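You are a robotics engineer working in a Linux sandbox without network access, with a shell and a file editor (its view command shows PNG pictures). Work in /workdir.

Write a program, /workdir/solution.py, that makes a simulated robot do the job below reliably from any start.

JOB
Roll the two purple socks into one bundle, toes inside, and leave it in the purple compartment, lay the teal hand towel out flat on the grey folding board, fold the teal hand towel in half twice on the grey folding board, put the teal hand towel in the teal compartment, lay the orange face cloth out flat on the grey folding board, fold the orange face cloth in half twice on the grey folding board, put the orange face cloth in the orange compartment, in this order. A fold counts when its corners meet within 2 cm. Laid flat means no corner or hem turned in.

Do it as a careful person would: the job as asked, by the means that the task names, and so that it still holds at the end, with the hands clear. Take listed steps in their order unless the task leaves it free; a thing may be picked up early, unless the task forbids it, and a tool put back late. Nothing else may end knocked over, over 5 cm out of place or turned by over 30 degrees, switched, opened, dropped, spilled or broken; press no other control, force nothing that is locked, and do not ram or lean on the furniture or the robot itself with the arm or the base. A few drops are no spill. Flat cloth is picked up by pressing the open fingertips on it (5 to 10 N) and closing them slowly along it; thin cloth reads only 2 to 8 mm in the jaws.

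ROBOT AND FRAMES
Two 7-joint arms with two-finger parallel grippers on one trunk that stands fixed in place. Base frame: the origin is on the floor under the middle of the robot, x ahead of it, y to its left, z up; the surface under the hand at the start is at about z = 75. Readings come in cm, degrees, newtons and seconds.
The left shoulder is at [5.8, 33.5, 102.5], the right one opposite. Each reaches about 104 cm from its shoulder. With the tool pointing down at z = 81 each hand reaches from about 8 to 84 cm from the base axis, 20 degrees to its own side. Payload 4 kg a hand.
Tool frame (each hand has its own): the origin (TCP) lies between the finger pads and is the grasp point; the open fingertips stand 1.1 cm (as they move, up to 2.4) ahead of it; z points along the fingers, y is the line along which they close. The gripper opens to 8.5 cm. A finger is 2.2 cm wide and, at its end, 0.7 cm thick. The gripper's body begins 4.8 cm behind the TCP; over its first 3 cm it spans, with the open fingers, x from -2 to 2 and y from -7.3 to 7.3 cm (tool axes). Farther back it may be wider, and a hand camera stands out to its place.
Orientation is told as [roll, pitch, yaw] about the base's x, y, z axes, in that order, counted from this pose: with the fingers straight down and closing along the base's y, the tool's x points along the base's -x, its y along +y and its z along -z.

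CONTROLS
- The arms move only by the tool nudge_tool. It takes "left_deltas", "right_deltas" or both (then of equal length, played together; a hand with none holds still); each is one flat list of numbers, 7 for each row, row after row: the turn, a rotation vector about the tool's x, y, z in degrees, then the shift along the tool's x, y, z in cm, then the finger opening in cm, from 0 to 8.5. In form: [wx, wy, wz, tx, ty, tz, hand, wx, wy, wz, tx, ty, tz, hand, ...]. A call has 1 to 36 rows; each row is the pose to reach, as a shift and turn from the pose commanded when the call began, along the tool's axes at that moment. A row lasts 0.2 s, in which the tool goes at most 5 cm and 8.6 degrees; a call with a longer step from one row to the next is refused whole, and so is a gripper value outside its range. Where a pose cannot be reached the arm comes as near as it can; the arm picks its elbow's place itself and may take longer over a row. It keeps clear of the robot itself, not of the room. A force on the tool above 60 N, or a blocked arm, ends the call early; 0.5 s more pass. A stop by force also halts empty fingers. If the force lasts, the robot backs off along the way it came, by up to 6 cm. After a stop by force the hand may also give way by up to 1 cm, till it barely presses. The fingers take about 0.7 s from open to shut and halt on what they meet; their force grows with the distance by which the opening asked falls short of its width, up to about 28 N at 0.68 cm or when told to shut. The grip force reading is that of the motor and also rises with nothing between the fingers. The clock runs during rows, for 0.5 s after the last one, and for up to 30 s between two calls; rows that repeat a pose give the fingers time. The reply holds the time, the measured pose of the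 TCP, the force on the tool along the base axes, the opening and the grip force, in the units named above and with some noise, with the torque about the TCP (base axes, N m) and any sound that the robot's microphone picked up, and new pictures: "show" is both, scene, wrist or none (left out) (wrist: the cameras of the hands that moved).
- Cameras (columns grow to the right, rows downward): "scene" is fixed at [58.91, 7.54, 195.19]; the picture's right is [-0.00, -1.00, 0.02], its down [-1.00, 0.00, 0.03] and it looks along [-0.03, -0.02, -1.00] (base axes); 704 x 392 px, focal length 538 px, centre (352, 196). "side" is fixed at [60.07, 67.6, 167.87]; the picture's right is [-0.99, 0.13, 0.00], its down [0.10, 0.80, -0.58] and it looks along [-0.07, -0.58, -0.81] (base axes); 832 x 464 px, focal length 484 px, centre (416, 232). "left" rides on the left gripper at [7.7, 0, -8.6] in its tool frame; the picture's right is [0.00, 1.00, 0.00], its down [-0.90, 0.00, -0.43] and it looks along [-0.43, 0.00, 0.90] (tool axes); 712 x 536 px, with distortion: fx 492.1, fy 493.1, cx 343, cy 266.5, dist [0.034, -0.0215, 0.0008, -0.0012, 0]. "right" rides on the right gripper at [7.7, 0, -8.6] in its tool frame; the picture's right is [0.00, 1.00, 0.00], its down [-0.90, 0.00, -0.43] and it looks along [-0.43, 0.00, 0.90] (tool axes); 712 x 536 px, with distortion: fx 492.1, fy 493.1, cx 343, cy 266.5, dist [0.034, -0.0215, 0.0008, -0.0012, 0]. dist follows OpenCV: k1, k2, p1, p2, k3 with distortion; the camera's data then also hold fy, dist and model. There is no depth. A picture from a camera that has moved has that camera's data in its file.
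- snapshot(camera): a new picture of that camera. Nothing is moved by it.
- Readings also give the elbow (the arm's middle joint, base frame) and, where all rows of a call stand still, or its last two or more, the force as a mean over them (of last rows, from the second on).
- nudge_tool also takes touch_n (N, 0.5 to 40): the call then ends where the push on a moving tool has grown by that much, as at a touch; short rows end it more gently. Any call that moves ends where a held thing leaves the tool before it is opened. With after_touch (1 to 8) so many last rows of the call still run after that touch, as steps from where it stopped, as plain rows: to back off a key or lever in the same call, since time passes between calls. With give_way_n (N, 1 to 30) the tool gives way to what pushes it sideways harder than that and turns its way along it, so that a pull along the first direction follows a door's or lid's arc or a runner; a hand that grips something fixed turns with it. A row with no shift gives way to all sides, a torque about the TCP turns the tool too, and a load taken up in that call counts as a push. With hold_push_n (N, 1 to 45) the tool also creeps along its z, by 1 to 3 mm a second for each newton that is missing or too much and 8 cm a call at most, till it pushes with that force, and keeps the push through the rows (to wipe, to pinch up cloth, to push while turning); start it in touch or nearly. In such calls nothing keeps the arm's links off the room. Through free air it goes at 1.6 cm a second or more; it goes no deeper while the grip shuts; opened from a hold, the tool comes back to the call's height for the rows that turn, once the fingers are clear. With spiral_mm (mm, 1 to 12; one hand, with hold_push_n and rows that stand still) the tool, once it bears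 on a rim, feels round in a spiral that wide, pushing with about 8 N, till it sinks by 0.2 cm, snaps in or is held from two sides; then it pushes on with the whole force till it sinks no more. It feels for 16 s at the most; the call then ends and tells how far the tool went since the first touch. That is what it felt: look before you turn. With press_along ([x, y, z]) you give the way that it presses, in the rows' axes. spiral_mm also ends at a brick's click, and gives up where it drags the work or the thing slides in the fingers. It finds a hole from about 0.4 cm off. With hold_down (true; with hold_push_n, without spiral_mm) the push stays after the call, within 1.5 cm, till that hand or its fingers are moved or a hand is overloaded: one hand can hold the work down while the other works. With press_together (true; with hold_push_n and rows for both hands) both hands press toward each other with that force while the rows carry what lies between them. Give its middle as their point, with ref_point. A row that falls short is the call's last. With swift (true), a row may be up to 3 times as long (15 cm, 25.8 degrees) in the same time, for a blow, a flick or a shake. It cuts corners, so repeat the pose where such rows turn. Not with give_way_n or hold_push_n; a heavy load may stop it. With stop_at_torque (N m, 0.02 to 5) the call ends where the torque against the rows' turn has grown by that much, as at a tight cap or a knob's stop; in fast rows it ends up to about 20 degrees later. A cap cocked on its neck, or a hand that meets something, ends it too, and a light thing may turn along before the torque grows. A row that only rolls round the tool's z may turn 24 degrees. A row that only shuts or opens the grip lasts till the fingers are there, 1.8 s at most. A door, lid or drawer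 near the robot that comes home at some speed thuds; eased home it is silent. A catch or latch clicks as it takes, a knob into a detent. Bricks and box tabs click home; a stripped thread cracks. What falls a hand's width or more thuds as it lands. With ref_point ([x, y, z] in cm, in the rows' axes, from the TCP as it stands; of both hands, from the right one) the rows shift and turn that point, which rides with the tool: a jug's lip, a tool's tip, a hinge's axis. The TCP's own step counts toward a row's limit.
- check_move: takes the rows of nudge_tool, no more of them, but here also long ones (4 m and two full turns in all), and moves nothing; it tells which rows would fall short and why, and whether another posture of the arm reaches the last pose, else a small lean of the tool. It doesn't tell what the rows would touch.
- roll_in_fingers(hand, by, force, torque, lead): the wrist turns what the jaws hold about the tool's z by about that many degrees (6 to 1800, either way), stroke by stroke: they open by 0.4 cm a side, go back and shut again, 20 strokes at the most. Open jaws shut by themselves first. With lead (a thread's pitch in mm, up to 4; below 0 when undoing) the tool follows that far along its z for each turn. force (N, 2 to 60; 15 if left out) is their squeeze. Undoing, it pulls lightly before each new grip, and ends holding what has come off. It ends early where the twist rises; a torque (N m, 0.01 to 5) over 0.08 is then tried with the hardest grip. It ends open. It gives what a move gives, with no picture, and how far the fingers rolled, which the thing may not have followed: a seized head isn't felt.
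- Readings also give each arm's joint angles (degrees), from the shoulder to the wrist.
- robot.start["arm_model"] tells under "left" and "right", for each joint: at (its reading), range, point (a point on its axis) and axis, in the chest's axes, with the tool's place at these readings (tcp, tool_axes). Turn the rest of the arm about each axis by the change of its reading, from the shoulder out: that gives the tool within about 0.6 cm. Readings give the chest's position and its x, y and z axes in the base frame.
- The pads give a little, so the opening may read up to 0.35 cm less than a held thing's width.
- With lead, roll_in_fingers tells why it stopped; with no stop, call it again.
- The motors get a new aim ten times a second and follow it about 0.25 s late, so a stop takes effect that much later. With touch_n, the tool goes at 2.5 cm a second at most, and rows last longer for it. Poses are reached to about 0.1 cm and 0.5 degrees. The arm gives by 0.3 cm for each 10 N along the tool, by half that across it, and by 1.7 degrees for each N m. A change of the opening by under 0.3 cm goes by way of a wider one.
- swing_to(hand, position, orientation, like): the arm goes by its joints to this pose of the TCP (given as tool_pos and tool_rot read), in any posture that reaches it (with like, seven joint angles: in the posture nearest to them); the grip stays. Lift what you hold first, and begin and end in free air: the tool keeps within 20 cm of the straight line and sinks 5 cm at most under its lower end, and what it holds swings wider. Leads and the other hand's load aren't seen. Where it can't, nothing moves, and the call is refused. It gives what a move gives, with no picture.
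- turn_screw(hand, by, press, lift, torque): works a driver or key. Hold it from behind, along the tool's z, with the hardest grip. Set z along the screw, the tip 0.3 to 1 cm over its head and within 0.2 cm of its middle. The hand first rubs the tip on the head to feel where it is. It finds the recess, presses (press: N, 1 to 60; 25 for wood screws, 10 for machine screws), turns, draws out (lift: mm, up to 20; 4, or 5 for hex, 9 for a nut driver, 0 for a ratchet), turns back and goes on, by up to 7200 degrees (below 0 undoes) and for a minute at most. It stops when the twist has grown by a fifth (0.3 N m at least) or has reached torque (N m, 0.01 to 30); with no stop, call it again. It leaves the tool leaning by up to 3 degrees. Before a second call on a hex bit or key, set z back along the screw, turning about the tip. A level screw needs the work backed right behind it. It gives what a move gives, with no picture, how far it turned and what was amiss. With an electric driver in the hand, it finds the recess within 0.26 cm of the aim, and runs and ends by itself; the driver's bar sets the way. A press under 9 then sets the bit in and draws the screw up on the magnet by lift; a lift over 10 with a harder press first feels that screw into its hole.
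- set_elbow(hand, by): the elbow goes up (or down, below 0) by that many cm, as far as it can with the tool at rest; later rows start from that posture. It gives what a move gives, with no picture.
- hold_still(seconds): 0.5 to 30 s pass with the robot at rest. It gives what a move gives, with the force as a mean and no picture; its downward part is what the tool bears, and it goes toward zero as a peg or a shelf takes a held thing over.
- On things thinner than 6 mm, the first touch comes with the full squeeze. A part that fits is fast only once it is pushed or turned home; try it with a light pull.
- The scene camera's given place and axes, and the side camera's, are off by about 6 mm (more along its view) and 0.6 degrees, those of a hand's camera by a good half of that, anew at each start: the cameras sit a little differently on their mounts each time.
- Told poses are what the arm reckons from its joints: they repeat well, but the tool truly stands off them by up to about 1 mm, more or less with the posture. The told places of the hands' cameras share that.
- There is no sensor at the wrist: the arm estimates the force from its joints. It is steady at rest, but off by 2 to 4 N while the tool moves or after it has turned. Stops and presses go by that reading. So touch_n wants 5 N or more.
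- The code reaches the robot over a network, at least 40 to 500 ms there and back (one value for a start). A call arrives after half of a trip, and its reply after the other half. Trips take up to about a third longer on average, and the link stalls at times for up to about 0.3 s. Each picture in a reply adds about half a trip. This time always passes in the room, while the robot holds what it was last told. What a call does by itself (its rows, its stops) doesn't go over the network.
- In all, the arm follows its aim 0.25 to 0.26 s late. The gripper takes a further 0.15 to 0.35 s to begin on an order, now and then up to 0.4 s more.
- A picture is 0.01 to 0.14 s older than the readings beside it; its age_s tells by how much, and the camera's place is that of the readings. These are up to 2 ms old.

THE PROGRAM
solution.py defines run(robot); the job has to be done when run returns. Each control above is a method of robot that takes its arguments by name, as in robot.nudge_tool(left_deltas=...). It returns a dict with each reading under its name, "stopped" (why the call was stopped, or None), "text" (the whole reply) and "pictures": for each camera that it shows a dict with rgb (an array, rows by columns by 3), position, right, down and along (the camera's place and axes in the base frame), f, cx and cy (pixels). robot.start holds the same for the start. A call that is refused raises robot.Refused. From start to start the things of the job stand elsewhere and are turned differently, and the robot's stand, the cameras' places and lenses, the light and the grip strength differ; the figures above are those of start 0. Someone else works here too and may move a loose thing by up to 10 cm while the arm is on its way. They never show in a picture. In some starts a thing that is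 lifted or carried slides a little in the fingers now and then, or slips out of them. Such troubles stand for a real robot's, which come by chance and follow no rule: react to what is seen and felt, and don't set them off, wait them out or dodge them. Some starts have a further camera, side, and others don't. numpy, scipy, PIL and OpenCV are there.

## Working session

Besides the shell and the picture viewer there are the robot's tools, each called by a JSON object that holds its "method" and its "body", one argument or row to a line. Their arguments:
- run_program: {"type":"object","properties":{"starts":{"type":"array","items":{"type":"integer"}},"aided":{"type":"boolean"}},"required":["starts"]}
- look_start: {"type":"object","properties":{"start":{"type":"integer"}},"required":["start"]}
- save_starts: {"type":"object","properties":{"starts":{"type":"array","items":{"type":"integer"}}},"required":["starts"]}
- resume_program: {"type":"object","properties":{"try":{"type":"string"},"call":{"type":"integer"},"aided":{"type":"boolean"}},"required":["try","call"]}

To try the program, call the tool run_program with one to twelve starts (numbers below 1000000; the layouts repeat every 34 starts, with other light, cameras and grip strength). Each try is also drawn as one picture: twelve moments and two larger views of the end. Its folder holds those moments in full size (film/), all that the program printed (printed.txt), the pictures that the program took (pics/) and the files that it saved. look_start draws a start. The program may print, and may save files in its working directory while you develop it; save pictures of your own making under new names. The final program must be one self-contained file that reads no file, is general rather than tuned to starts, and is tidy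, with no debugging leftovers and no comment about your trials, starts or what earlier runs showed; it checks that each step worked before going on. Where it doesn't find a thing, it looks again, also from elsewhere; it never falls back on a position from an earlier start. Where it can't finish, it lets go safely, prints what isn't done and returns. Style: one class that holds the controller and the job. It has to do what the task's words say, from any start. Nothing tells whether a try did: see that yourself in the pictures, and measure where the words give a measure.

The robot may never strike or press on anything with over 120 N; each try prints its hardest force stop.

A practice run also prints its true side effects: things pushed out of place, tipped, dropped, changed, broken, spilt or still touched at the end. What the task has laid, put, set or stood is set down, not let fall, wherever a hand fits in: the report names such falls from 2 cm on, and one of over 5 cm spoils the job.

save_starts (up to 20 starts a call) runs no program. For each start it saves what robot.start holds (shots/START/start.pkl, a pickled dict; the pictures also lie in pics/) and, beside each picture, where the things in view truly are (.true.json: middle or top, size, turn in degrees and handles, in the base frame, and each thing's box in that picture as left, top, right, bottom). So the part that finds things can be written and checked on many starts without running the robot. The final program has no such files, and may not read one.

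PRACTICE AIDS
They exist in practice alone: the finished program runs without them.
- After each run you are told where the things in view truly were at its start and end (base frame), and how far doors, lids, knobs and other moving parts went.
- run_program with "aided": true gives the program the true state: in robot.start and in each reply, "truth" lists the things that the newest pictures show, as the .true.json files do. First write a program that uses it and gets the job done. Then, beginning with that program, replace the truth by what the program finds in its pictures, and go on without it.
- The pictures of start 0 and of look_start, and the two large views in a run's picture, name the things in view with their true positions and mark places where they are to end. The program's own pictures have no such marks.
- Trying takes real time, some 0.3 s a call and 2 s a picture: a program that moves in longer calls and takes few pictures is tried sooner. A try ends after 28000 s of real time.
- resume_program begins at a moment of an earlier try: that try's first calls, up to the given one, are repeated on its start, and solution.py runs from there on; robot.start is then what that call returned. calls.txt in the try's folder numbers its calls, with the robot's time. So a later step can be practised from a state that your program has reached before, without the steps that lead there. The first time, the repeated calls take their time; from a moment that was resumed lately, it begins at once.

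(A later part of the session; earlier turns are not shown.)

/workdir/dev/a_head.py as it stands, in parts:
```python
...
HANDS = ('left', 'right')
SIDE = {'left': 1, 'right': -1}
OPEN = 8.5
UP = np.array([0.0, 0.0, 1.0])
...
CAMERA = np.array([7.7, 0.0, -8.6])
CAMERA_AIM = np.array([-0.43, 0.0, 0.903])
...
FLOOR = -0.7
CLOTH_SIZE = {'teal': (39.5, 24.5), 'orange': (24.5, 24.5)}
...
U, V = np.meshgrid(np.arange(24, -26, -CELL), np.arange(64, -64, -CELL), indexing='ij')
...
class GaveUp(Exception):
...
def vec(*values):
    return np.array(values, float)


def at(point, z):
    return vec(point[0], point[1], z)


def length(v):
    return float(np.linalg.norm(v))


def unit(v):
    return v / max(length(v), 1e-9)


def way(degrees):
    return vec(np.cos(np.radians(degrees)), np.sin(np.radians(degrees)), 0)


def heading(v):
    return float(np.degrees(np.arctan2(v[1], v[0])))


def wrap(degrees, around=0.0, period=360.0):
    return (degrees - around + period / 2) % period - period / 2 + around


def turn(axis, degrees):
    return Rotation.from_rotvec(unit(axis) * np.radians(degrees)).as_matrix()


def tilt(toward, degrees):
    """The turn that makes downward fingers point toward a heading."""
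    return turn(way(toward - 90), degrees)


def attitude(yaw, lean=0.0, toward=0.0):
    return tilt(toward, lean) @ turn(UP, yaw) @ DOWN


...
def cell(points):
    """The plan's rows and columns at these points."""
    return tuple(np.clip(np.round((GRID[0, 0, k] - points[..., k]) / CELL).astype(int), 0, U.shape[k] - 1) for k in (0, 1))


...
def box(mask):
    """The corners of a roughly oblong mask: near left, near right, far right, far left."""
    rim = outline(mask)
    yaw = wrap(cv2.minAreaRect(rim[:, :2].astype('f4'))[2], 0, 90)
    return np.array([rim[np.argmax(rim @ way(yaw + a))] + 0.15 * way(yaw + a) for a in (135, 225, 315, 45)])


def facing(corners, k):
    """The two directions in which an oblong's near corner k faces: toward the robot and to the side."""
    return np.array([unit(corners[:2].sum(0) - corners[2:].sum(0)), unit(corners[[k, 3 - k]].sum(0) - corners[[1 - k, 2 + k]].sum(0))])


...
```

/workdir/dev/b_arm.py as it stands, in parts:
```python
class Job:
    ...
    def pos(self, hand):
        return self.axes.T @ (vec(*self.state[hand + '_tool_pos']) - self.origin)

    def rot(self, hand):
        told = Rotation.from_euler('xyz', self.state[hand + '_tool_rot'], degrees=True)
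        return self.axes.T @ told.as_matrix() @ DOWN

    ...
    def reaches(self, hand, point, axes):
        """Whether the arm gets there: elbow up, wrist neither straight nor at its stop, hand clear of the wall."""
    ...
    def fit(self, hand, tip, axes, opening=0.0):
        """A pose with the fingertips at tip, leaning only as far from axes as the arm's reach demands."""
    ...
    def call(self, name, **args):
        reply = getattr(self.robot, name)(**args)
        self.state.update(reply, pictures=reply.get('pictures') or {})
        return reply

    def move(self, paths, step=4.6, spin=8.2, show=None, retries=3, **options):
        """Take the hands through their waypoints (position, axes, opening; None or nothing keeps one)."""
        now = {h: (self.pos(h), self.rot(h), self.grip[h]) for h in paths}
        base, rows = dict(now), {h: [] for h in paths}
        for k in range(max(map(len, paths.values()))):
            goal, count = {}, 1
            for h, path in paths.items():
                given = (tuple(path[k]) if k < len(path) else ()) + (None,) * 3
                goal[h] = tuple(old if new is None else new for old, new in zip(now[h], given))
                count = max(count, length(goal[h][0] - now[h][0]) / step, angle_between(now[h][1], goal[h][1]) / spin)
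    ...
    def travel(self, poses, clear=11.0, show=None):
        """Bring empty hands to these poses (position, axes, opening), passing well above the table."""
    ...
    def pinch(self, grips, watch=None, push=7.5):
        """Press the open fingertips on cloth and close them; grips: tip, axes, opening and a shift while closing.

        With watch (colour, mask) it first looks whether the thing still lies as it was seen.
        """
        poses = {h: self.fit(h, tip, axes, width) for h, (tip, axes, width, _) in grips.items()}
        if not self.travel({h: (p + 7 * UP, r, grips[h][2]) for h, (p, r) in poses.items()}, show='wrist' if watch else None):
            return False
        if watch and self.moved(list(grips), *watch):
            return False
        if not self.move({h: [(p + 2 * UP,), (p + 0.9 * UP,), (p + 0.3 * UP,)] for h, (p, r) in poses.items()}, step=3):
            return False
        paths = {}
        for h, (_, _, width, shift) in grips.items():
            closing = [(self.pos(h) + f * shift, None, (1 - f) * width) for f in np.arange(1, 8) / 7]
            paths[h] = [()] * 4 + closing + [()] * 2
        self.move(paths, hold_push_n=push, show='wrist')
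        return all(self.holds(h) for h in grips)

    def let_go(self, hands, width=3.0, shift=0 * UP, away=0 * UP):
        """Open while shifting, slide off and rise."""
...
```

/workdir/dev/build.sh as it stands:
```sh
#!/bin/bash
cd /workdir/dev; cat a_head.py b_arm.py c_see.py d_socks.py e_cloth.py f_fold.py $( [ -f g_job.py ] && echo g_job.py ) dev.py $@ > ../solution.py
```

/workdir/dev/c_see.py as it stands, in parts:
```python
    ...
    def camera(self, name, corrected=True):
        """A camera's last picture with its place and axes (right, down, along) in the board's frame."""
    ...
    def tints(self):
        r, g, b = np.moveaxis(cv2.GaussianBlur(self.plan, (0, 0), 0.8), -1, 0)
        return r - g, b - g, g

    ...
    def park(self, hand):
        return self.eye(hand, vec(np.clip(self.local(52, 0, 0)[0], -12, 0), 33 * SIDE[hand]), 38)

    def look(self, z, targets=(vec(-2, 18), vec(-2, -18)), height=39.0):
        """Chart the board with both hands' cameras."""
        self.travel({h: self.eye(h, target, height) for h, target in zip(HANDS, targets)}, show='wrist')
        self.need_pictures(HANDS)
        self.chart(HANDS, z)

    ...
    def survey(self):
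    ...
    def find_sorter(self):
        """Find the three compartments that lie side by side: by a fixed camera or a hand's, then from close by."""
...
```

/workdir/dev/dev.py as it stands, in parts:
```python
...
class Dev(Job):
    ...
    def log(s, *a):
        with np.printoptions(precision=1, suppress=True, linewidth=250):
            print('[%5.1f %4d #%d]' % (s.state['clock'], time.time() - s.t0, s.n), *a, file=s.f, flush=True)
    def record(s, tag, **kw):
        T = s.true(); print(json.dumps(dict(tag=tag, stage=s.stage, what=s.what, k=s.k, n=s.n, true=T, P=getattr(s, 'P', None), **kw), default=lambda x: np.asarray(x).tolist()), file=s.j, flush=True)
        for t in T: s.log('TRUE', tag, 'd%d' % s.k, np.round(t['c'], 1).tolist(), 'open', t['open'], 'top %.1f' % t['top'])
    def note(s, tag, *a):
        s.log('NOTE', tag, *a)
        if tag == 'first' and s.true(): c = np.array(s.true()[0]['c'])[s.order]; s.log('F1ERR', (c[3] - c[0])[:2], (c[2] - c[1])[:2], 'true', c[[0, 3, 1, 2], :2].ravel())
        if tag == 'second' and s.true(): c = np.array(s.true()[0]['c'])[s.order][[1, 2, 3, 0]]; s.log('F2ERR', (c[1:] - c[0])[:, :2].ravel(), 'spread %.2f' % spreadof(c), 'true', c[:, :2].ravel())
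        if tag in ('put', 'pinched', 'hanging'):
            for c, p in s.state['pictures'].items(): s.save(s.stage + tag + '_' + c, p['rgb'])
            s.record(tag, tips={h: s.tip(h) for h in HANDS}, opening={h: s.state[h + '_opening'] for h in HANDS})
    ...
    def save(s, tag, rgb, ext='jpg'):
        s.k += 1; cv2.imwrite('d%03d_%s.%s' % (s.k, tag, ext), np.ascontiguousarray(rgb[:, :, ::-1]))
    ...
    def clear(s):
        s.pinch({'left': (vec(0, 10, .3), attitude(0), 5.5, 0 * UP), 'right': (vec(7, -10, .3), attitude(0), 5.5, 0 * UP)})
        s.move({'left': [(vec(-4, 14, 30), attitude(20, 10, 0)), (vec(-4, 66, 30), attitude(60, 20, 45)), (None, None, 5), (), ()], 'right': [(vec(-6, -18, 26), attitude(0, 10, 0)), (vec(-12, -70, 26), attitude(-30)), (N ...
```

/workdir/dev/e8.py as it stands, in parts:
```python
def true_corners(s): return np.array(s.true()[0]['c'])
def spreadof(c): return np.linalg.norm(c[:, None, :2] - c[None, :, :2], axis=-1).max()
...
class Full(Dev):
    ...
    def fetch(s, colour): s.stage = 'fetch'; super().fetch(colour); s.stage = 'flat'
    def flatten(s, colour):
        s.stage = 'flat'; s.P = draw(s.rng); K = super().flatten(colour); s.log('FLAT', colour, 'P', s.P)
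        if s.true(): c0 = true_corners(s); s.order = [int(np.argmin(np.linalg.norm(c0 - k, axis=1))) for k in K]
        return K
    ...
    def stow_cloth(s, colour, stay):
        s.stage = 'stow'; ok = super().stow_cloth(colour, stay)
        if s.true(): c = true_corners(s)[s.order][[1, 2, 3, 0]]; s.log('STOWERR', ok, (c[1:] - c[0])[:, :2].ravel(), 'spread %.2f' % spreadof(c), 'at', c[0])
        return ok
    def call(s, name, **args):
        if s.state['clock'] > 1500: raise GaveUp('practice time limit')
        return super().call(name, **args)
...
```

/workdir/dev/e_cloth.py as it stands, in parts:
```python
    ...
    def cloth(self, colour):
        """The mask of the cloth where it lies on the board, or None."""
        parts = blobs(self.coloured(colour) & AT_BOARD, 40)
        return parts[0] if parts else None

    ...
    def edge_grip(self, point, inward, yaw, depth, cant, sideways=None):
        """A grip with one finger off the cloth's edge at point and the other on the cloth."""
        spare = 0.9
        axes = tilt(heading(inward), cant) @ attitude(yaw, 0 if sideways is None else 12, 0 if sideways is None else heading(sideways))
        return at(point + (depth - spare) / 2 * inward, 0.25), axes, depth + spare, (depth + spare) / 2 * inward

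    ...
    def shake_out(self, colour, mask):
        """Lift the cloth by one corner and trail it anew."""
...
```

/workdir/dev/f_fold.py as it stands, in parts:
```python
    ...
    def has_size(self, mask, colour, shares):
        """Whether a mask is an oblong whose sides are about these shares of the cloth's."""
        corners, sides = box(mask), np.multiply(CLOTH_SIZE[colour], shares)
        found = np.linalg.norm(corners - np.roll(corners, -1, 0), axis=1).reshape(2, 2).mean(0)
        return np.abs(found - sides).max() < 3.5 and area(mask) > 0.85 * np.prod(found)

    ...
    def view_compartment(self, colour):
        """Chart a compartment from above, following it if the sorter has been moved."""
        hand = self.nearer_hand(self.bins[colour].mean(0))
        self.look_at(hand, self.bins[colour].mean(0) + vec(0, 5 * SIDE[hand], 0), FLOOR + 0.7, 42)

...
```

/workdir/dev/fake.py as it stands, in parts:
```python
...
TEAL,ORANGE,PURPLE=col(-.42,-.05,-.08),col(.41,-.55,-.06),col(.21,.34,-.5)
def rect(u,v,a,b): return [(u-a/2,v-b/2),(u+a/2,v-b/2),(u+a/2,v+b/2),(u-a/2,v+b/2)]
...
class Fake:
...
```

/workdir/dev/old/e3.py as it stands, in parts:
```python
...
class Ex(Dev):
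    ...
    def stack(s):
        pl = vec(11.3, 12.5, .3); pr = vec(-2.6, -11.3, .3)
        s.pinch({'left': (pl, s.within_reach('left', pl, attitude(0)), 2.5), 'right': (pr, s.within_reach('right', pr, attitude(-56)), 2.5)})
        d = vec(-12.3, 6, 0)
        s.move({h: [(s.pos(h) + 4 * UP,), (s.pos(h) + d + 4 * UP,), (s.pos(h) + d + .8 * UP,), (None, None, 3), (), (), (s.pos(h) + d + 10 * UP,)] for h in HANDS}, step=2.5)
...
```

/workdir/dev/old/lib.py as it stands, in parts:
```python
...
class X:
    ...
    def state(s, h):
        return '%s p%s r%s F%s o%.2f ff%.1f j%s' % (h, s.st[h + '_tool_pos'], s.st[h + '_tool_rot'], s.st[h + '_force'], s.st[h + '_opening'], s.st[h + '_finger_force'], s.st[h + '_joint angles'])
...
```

```bash
cd /workdir/dev; python - <<'E'
import re
s=open('b_arm.py').read()
s=s.replace("""            closing = [(self.pos(h) + f * shift, None, (1 - f) * width) for f in np.arange(1, 8) / 7]
""","""            shift = shift if length(shift) else 0.35 * poses[h][1][:, 0]
            closing = [(self.pos(h) + f * shift, None, (1 - f) * width) for f in np.arange(1, 8) / 7]
""")
open('b_arm.py','w').write(s)
E
cat > e9.py <<'E'
def draw(rng):
    c = lambda *a: a[rng.integers(len(a))]
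    k1, k2 = c((4, 'none'), (4, 'sweep'), (4, 'pat'), (22, 'none'), (22, 'pat')), c((8, 'sweep'), (8, 'pat'), (35, 'none'), (35, 'pat'))
    return dict(lead=0.8, first=dict(cant=k1[0], finish=k1[1], height=c(1.5, 2.0), inside=2.7),
                second=dict(depth=c(3.0, 3.6), cant=k2[0], finish=k2[1], height=2.6 if k2[0] < 20 else 2.0, aside=c(2.5, 4.5)), push=c(2, 4), spot=c(1.7, 3.5))
def draw_stow(rng, kind):
    c = lambda *a: a[rng.integers(len(a))]
    return dict(kind=kind, depth=c(3.2, 4.4), cant=c(7, 14), tilt=c(0, 15), mode=c('hang', 'wall'), aside=c(0, 0, -2), height=c(1.6, 2.4))
class Full(Dev):
    def tc(s): return true_corners(s)[s.order] * [1, 1, 0]
    def turn_down(s, grips, goals, W, top):
        paths = {}
        for h, goal in goals.items():
            start = at(s.tip(h), 0)
            course, rise = unit(goal - start), length(goal - start) / 2
            paths[h] = [s.fit(h, start + f * (goal - start) + (z * rise + f * W['height']) * UP, tilt(heading(course), -min(W['cant'], 8) * (1 - f) - f * (W['cant'] + min(W['cant'], 8))) @ grips[h][1])
                        for f, z in ((0.08, 0.3), (0.3, 0.72), (0.55, 0.82), (0.8, 0.52), (0.95, 0.16), (1, 0))] + [()]
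        s.move(paths, step=2.5, show='wrist'); s.note('put'); s.record('axes', axes={h: s.rot(h)[:, 2] for h in goals})
        ok = all(map(s.holds, goals)); width = 5.0 if W['cant'] < 15 else 3.2
        for h, goal in goals.items():
            p, upright = s.pos(h), tilt(heading(course), -min(W['cant'], 8)) @ grips[h][1]
            paths[h] = [(p, None, width), (), ()]
            if W['finish'] == 'sweep':
                q = s.fit(h, at(goal + 4.2 * course, top + 0.3), upright, width)
                paths[h] += [q, (q[0] + 0.5 * course + 2 * UP,), (q[0] + 6 * UP,)]
            else:
                paths[h] += [(p - 4 * s.rot(h)[:, 2],)]
                if W['finish'] == 'pat':
                    aim = goal + W.get('over', 0 * UP)
                    paths[h] += [(*s.fit(h, at(aim - 1.5 * course, top + 4.5), upright), 0), (), (), s.fit(h, at(aim - 1.2 * course, top + 1.6), upright),
                                 s.fit(h, at(aim + 0.9 * course, top + 0.5), upright), s.fit(h, at(aim + 1.0 * course, top - 0.1), upright), (), s.fit(h, at(aim + 1.0 * course, top + 5), upright)]
        s.move(paths, step=2.2)
        return ok
    def first(s, colour, flat, lead):
        W, grips, goals = s.P['first'], {}, {}
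        for h, (far, near, far_other, near_other) in zip(HANDS, (flat[[3, 0, 2, 1]], flat[[2, 1, 3, 0]])):
            inward, along = unit(near - far), unit(far_other - far)
            grips[h] = s.edge_grip(far + 1.6 * along, inward, wrap(heading(inward) - 180) + 90 * SIDE[h], 2.7, 4, along)
            goals[h] = near + lead + 1.6 * unit(near_other - near) - W['inside'] * inward
        if not s.pinch(grips):
            s.let_go(HANDS); return False
        s.note('pinched')
        return s.turn_down(grips, goals, W, 1.1)
    def second(s, colour, flat, stay):
        W, hand, other, c = s.P['second'], HANDS[stay], HANDS[1 - stay], s.tc()
        pairs = [c[[0, 3]], c[[1, 2]]]
        ends = [pair.mean(0) - W['aside'] * facing(flat, k)[0] for k, pair in enumerate(pairs)]
        inward = unit(ends[stay] - ends[1 - stay])
        start, goal = (ends[k] + ((pairs[k][0] - ends[k]) @ inward) * inward for k in (1 - stay, stay))
        grips = {hand: s.edge_grip(start, inward, wrap(heading(inward) + 90, 150 * SIDE[hand], 180), W['depth'], 8)}
        s.travel({other: s.park(other)})
        if not s.pinch(grips):
            s.let_go([hand]); return False
        s.note('pinched')
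        return s.turn_down(grips, {hand: goal - (W['depth'] - 0.8) * inward}, dict(W, over=(W['aside'] - 1.8) * facing(flat, stay)[0]), 2.2)
    def stroke(s, strokes, z): s.record('stroke', strokes=strokes); s.log('STROKE', {h: np.round(x[1][:2], 1).tolist() for h, x in strokes.items()}); super().stroke(strokes, z)
    def see_packet(s, colour, where):
        if where == 'bin': s.view_compartment(colour)
        else: s.look(1.6, (s.flat[0] + vec(3, -1, 0), s.flat[0] + vec(6, -CLOTH_SIZE[colour][0] / 2 - 2, 0)), 36)
        c = s.tc(); s.log('PACKET', where, (c[[3, 2, 1]] - c[0])[:, :2].ravel(), 'spread %.2f' % spreadof(c))
        if where == 'bin':
            red, blue, light = s.tints(); inside = np.zeros(U.shape, 'u1'); cv2.fillPoly(inside, [np.stack(cell(s.bins[colour])[::-1], 1).astype('i4')], 1)
            return None
        m = s.cloth(colour)
        return None if m is None or not s.has_size(m, colour, (.5, .5)) else box(m)
    def oblique(s, hand, corner):
        for lean, yaw, dist in ((50, -90 * SIDE[hand], 20), (45, -55 * SIDE[hand], 22)):
            axes = tilt(yaw, lean - 25.5) @ attitude(yaw)
            point = at(corner, 1) - axes @ (dist * CAMERA_AIM + CAMERA) - 4 * way(yaw)
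            if s.reaches(hand, point, axes) and s.travel({hand: (point, axes, OPEN)}, show='wrist'):
                p, place, ax = s.camera(hand); s.save('oblique', p['rgb'], 'png'); s.record('oblique', place=place, ax=ax, f=p['f'], fy=p['fy'], cx=p['cx'], cy=p['cy']); return
    def carry(s, colour, W, packet, floor, to):
        """packet: near left, near right, far right, far left; own corners at near left"""
        out = facing(packet, 0); hand = 'right' if W['kind'] == 'spine' else 'left'; other = HANDS[hand == 'left']
        if W['kind'] in ('spine', 'end'):
            inward = out[1] if W['kind'] == 'spine' else -out[1]
            edge = packet[1:3].mean(0) - W['aside'] * out[0] if W['kind'] == 'spine' else packet[0] - 3 * out[0]
            yaw = wrap(heading(inward) + 90, 150 * SIDE[hand], 180)
            tip, axes, width, shift = s.edge_grip(edge, inward, yaw, W['depth'], W['cant']); grip = (tip + floor * UP, axes, width, shift - 0.5 * inward)
            spot = edge + (W['depth'] - 0.5) * inward; tail = (length(packet[0] - packet[1]) - W['depth'] + 1) * inward
        else:
            k = {'A': 0, 'E': 3}[W['kind']]; inward = unit(unit(packet[k - 1] - packet[k]) + unit(packet[(k + 1) % 4] - packet[k]))
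            spot, yaw = packet[k] + W['depth'] * inward, wrap(heading(inward), 150 * SIDE[hand], 180)
            grip, tail = (at(spot, 0.2), attitude(yaw), OPEN, 0.7 * inward), packet[k - 2] - spot
        s.travel({other: s.park(other)}); s.record('before', W=W, to=to, spot=spot, floor=floor)
        if not s.pinch({hand: grip}):
            s.let_go([hand], 6); return False
        s.note('pinched'); hang, back = length(tail), heading(tail)
        lifting = [at(spot + f * tail, floor + z * hang) for f, z in ((0.02, 0.25), (0.2, 0.6), (0.5, 0.9))] + [at(spot + 0.6 * tail, hang + 4)]
        s.move({hand: [s.fit(hand, p, attitude(yaw)) for p in lifting] + [()]}, step=2, show='both'); s.note('hanging')
        half = length(packet[0] - packet[1]) / 2
        if to == 'bin':
            walls = s.bins[colour]; room = length(walls[0] - walls[1]) / 2 - half; twist = wrap(heading(facing(walls, 0)[0]) - heading(out[0])); floor = FLOOR
            goal = walls.mean(0) + turn(UP, twist) @ (spot - packet.mean(0)) + (0.0, 0.4 if room < 3 else -1.5) @ facing(walls, 0); lead = 0.0 if room < 3 else room - 0.5
        else:
            twist = wrap(heading(facing(s.flat, 0)[0]) - heading(out[0])); floor = 0; lead = 1.0 if colour == 'orange' else 4.0
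            goal = s.flat[0] + vec(1.5, -0.5, 0) + turn(UP, twist) @ (spot - packet[0])
        tail = turn(UP, twist) @ tail; e = unit(tail)
        axes = tilt(heading(e), W['tilt']) @ attitude(yaw + twist + (0 if W['kind'] in ('spine', 'end') else 0.7 * wrap(back - heading(inward))))
        if to == 'bin' and W['mode'] == 'wall':
            far = hang + lead + 7
            path = [at(goal + far * e, hang + 4), at(goal + far * e, hang + 1.5), at(goal + (far - 6) * e, 0.7 * hang + 2), at(goal + 0.25 * tail, floor + 0.6 * hang + 1)]
        else:
            path = [at(goal + tail + (lead - 1.5) * e, hang + 4), at(goal + tail + (lead - 1.5) * e, floor + hang + 0.5), at(goal + 0.45 * tail, floor + 0.75 * hang)]
        path += [at(goal + 0.2 * tail, floor + 0.42 * hang + 1), at(goal + 0.05 * tail, floor + W['height'] + 1.3), at(goal, floor + (W['height'] if W['kind'] in ('spine', 'end') else 0.6))]
        s.move({hand: [s.fit(hand, p, axes) for p in path] + [()]}, step=2, show='both'); s.note('put'); s.goal = goal, e, half, W['depth']
        s.let_go([hand], 4.2)
        return True
    def tests(s, colour, packet, rng):
        s.stage = 'stow'
        for kind, to in (('spine', 'bin'), ('spine', 'board'), ('spine', 'board') if rng.random() < .3 else (('A', 'E', 'E', 'end')[rng.integers(4)], 'board'), ('spine', 'bin'), ('spine', 'board')):
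            if s.state['clock'] > s.limit and to == 'bin': return
            ok = s.carry(colour, draw_stow(rng, kind), packet, s.floor, to)
            if not ok: return
            packet = s.see_packet(colour, to); s.record('after'); s.floor = FLOOR if to == 'bin' else 0
            if to == 'bin':
                goal, e, half, d = s.goal; mid = goal + (half - d + 0.5) * e; a = np.cross(UP, e)
                mid = mid + a * ((s.bins[colour].mean(0) - mid) @ a); mid = mid + 0.5 * e * ((s.tc().mean(0) - mid) @ e - half)
                packet = np.array([mid + half * e * i + 6.3 * a * j for i, j in ((1, 1), (-1, 1), (-1, -1), (1, -1))])
            elif packet is None or spreadof(s.tc()) > 5: return
    def cycle(s, colour, rng):
        s.stage = 'flat'; s.P = draw(rng); K = s.flat = s.flatten(colour); s.log('FLAT', colour, 'P', s.P)
        s.order = [int(np.argmin(np.linalg.norm(true_corners(s) - k, axis=1))) for k in K]
        if len(set(s.order)) < 4: s.shake_out(colour, s.cloth(colour)); return
        s.stage = 'f1'; lead = s.P['lead'] * facing(K, 0)[1]
        if not s.first(colour, K, lead): return
        for i in range(3):
            s.look(1.0, (K[0] + vec(2, -1.5, 0), K[1] + vec(2, 1.5, 0)), 36); c = s.tc(); s.log('F1ERR', (c[3] - c[0])[:2], (c[2] - c[1])[:2], true_corners(s)[s.order][2:, 2])
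            if max(length(c[3] - c[0]), length(c[2] - c[1])) > 6: return
            strokes = {}
            for k, h in enumerate(HANDS):
                need, out = c[k] + lead - c[3 - k], facing(K, k)
                if length(need) > (0.8, 1.2, 99)[i]: strokes[h] = c[3 - k] - s.P['spot'] * out.sum(0) - 5 * (need @ out[0] < -0.7) * out[0], need + 0.3 * unit(need)
            if not strokes: break
            s.stroke(strokes, 0.9)
        s.stage = 'f2'
        if not s.second(colour, K, 0): return
        for i in range(2):
            packet = s.see_packet(colour, 'board'); c = s.tc()[[0, 3, 2, 1]]
            if packet is None or spreadof(c) > 7: return
            need = (c[0] + c[1] - c[2] - c[3]) / 2; out = facing(K, 0)
            if i or length(need) < 0.8: break
            s.stroke({'left': (c[3] - s.P['spot'] * out.sum(0) - 5 * (need @ out[1] < -0.7) * out[1], need)}, 1.9)
        s.oblique('left', c.mean(0))
        s.floor = 0; s.tests(colour, packet, rng)
    def call(s, name, **args):
        if s.state['clock'] > s.limit + 90: raise GaveUp('practice time limit')
        return super().call(name, **args)
def run(robot):
    s = Full(robot); s.limit = 820; rng = np.random.default_rng(int(abs(robot.start['pictures']['scene']['position'][1]) * 100))
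    try:
        s.survey(); s.find_sorter(); s.clear(); colour = s.what = 'teal' if rng.random() < .5 else 'orange'
        s.P = draw(rng); s.stage = 'fetch'; s.fetch(colour)
        while s.state['clock'] < s.limit: s.cycle(colour, rng)
        s.log('END')
    except Exception: s.log(traceback.format_exc())
E
cat > t_fake2.py <<'E'
import sys,os; sys.path.insert(0,'/workdir/dev'); sys.path.insert(0,'/workdir')
os.makedirs('/tmp/t',exist_ok=True); os.chdir('/tmp/t')
from fake import *; import solution as S
r=Fake(int(sys.argv[1])); r.polys=[]
s=S.Full(r); s.limit=900; rng=np.random.default_rng(int(sys.argv[2])); s.survey(); s.find_sorter()
col=sys.argv[3]; s.what=col; L=S.CLOTH_SIZE[col][0]; C={'teal':TEAL,'orange':ORANGE}[col]
K=np.array([(-14,L/2,0),(-14,-L/2,0),(10.5,-L/2,0),(10.5,L/2,0)]); cur=[K]
s.true=lambda:[dict(c=cur[0].tolist(),open=1,top=1)]
r.polys=[(C,rect(-1.75,0,24.5,L))]
def after(name,c,p):
    f=getattr(s,name)
    def g(*a,**k):
        x=f(*a,**k); cur[0]=c; r.polys=[(C,p)]; return x
    setattr(s,name,g)
after('first',K[[0,1,1,0]]+[[0,0,0],[0,0,0],[1,0,0],[1,0,0]],rect(-8,0,12.5,L))
after('second',K[[0,0,0,0]]+[[0,0,0],[0,-2,0],[1,-2,0],[0,0,0]],rect(-8,L/4,12.5,L/2))
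s.cycle(col,rng); print(s.state['clock'])
E
./build.sh e9.py; python t_fake2.py 0 1 teal && python t_fake2.py 1 2 orange; cut -c1-170 /tmp/t/log.txt | grep -v TRUE | sed -n 20,75p
```

```text
Traceback (most recent call last):
  File "/workdir/dev/t_fake2.py", line 17, in <module>
    s.cycle(col,rng); print(s.state['clock'])
    ~~~~~~~^^^^^^^^^
  File "/workdir/solution.py", line 1353, in cycle
    s.order = [int(np.argmin(np.linalg.norm(true_corners(s) - k, axis=1))) for k in K]
                                            ^^^^^^^^^^^^
NameError: name 'true_corners' is not defined
```

```bash
cd /workdir/dev; head -2 e8.py >> dev.py; ./build.sh e9.py; python t_fake2.py 0 1 teal && python t_fake2.py 1 2 orange; cut -c1-150 /tmp/t/log.txt | grep -v TRUE | sed -n 20,70p
```

```text
228.39999999999995
211.59999999999988
[ 26.6    3 #13]  . nudge  4 l [ 9.5 11.   3.1] F [0 0 0] o3.60 j 0,30,-20,80,0,70,60 4 r [  9.5 -11.1   3.1] F [0 0 0] o3.60 j 0,30,-20,80,0,70,59
[ 30.0    3 #14]  . nudge hold_push_n,show 13 l [ 7.7 11.1  3.1] F [0 0 0] o0.40 j 0,30,-20,80,0,70,60 13 r [  7.7 -11.1   3.1] F [0 0 0] o0.40 j 0,30
[ 30.0    3 #14] NOTE pinched
[ 34.0    3 #15]  . nudge show 16 l [-12.2  11.8   4.1] F [0 0 0] o0.40 j 0,30,-20,80,0,70,61 16 r [-12.6  -9.5   4. ] F [0 0 0] o0.40 j 0,30,-20,80,0
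[ 34.0    3 #15] NOTE put
[ 38.8    3 #16]  . nudge  20 l [-12.6  11.9   8.7] F [0 0 0] o0.40 j 0,30,-20,80,0,70,60 20 r [-12.7 -10.2   8.7] F [0 0 0] o0.40 j 0,30,-20,80,0,70,
[ 40.6    3 #17]  . nudge swift,show 5 l [-12.2  13.9  24.9] F [0 0 0] o8.50 j 0,30,-20,80,0,70,59 5 r [-12.2 -13.9  24.9] F [0 0 0] o8.50 j 0,30,-20,
[ 40.6    3 #17] F1ERR [1. 0.] [1. 0.] [0. 0.]
[ 40.6    3 #17] STROKE {'left': [-1.2, 1.0], 'right': [-1.2, 1.0]}
[ 42.4    3 #18]  . nudge swift 5 l [-11.3  11.    7.5] F [0 0 0] o0.40 j 0,30,-20,80,0,70,59 5 r [-11.3 -11.1   7.5] F [0 0 0] o0.40 j 0,30,-20,80,0,
[ 43.8    3 #19]  . nudge  3 l [-11.3  11.    3.5] F [0 0 0] o0.40 j 0,30,-20,80,0,70,59 3 r [-11.3 -11.1   3.5] F [0 0 0] o0.40 j 0,30,-20,80,0,70,60
[ 46.8    3 #20]  . nudge hold_push_n 11 l [-12.8  12.2   3.5] F [0 0 0] o0.40 j 0,30,-20,80,0,70,59 11 r [-12.8  -9.9   3.5] F [0 0 0] o0.40 j 0,30,-
[ 48.2    3 #21]  . nudge  3 l [-12.8  12.2   9.5] F [0 0 0] o0.40 j 0,30,-20,80,0,70,59 3 r [-12.8  -9.9   9.5] F [0 0 0] o0.40 j 0,30,-20,80,0,70,60
[ 50.0    4 #22]  . nudge swift,show 5 l [-12.2  13.9  24.9] F [0 0 0] o8.50 j 0,30,-20,80,0,70,59 5 r [-12.2 -13.9  24.9] F [0 0 0] o8.50 j 0,30,-20,
[ 50.0    4 #22] F1ERR [1. 0.] [1. 0.] [0. 0.]
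[ 50.0    4 #22] STROKE {'left': [-1.2, 1.0], 'right': [-1.2, 1.0]}
[ 51.8    4 #23]  . nudge swift 5 l [-11.3  11.    7.5] F [0 0 0] o0.40 j 0,30,-20,80,0,70,59 5 r [-11.3 -11.1   7.5] F [0 0 0] o0.40 j 0,30,-20,80,0,
[ 53.2    4 #24]  . nudge  3 l [-11.3  11.    3.5] F [0 0 0] o0.40 j 0,30,-20,80,0,70,59 3 r [-11.3 -11.1   3.5] F [0 0 0] o0.40 j 0,30,-20,80,0,70,60
[ 56.2    4 #25]  . nudge hold_push_n 11 l [-12.8  12.2   3.5] F [0 0 0] o0.40 j 0,30,-20,80,0,70,59 11 r [-12.8  -9.9   3.5] F [0 0 0] o0.40 j 0,30,-
[ 57.6    4 #26]  . nudge  3 l [-12.8  12.2   9.5] F [0 0 0] o0.40 j 0,30,-20,80,0,70,59 3 r [-12.8  -9.9   9.5] F [0 0 0] o0.40 j 0,30,-20,80,0,70,60
[ 59.4    4 #27]  . nudge swift,show 5 l [-12.2  13.9  24.9] F [0 0 0] o8.50 j 0,30,-20,80,0,70,59 5 r [-12.2 -13.9  24.9] F [0 0 0] o8.50 j 0,30,-20,
[ 59.4    4 #27] F1ERR [1. 0.] [1. 0.] [0. 0.]
[ 61.6    4 #28]  . nudge swift 7 r [-12.  -36.3  26.9] F [0 0 0] o8.50 j 0,30,-20,80,0,70,60
[ 64.2    4 #29]  . nudge swift 9 l [-11.1 -11.5   9.7] F [0 0 0] o3.90 j 0,30,-20,80,0,70,-30
[ 65.8    4 #30]  . nudge  4 l [-11.1 -11.5   3. ] F [0 0 0] o3.90 j 0,30,-20,80,0,70,-30
[ 69.2    4 #31]  . nudge hold_push_n,show 13 l [-11.1  -9.5   3. ] F [0 0 0] o0.40 j 0,30,-20,80,0,70,-30
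[ 69.2    4 #31] NOTE pinched
[ 73.0    4 #32]  . nudge show 15 l [-11.   10.4   5.1] F [0 0 0] o0.40 j 0,30,-20,80,0,70,-30
[ 73.0    4 #32] NOTE put
[ 77.4    4 #33]  . nudge  18 l [-11.7  11.1   9.6] F [0 0 0] o0.40 j 0,30,-20,80,0,70,-30
[ 80.0    4 #34]  . nudge swift,show 9 l [-11.2  14.4  24.9] F [0 0 0] o8.50 j 0,30,-20,80,0,70,59 9 r [-8.2 -5.4 24.9] F [0 0 0] o8.50 j 0,30,-20,80,
[ 80.0    5 #34] PACKET board [ 0.  0.  1. -2.  0. -2.] spread 2.24
[ 80.0    5 #34] STROKE {'left': [-0.5, 2.0]}
[ 82.2    5 #35]  . nudge swift 7 l [-12.3   8.5   8.3] F [0 0 0] o0.40 j 0,30,-20,80,0,70,59 7 r [-12.  -36.3  26.9] F [0 0 0] o8.50 j 0,30,-20,80,0,
[ 83.6    5 #36]  . nudge  3 l [-12.3   8.5   4.3] F [0 0 0] o0.40 j 0,30,-20,80,0,70,59
[ 86.8    5 #37]  . nudge hold_push_n 12 l [-12.9  10.8   4.3] F [0 0 0] o0.40 j 0,30,-20,80,0,70,59
[ 88.2    5 #38]  . nudge  3 l [-12.9  10.8  10.3] F [0 0 0] o0.40 j 0,30,-20,80,0,70,59
[ 90.4    5 #39]  . nudge swift,show 7 l [-11.2  14.4  24.9] F [0 0 0] o8.50 j 0,30,-20,80,0,70,59 7 r [-8.2 -5.4 24.9] F [0 0 0] o8.50 j 0,30,-20,80,
[ 90.4    5 #39] PACKET board [ 0.  0.  1. -2.  0. -2.] spread 2.24
[ 93.6    5 #40]  . nudge swift 12 l [-13.5  19.5  12.2] F [0 0 0] o8.50 j 0,30,-20,80,0,70,-106
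[ 95.0    5 #41]  . nudge swift,show 3 l [-13.7  20.    9.2] F [0 0 0] o8.50 j 0,30,-20,80,0,70,-120
[ 98.2    5 #42]  . nudge swift 12 l [-12.1  34.9  25.6] F [0 0 0] o8.50 j 0,30,-20,80,0,70,46
[ 99.6    5 #43]  . nudge swift 3 l [-12.   36.3  26.9] F [0 0 0] o8.50 j 0,30,-20,80,0,70,59
[102.2    5 #44]  . nudge swift 9 r [-10.1   1.3   9.9] F [0 0 0] o5.30 j 0,30,-20,80,0,70,-29
[103.8    5 #45]  . nudge  4 r [-10.1   1.3   3.2] F [0 0 0] o5.30 j 0,30,-20,80,0,70,-29
[107.2    5 #46]  . nudge hold_push_n,show 13 r [-10.1   3.4   3.2] F [0 0 0] o0.40 j 0,30,-20,80,0,70,-29
[107.2    5 #46] NOTE pinched
[110.0    5 #47]  . nudge show 10 r [-10.1   9.1  15.1] F [0 0 0] o0.40 j 0,30,-20,80,0,70,-29
[110.0    5 #47] NOTE hanging
[117.0    5 #48]  . nudge show 31 r [-12.  -35.2   3.4] F [0 0 0] o0.40 j 0,30,-20,80,0,70,-29
[117.0    5 #48] NOTE put
```

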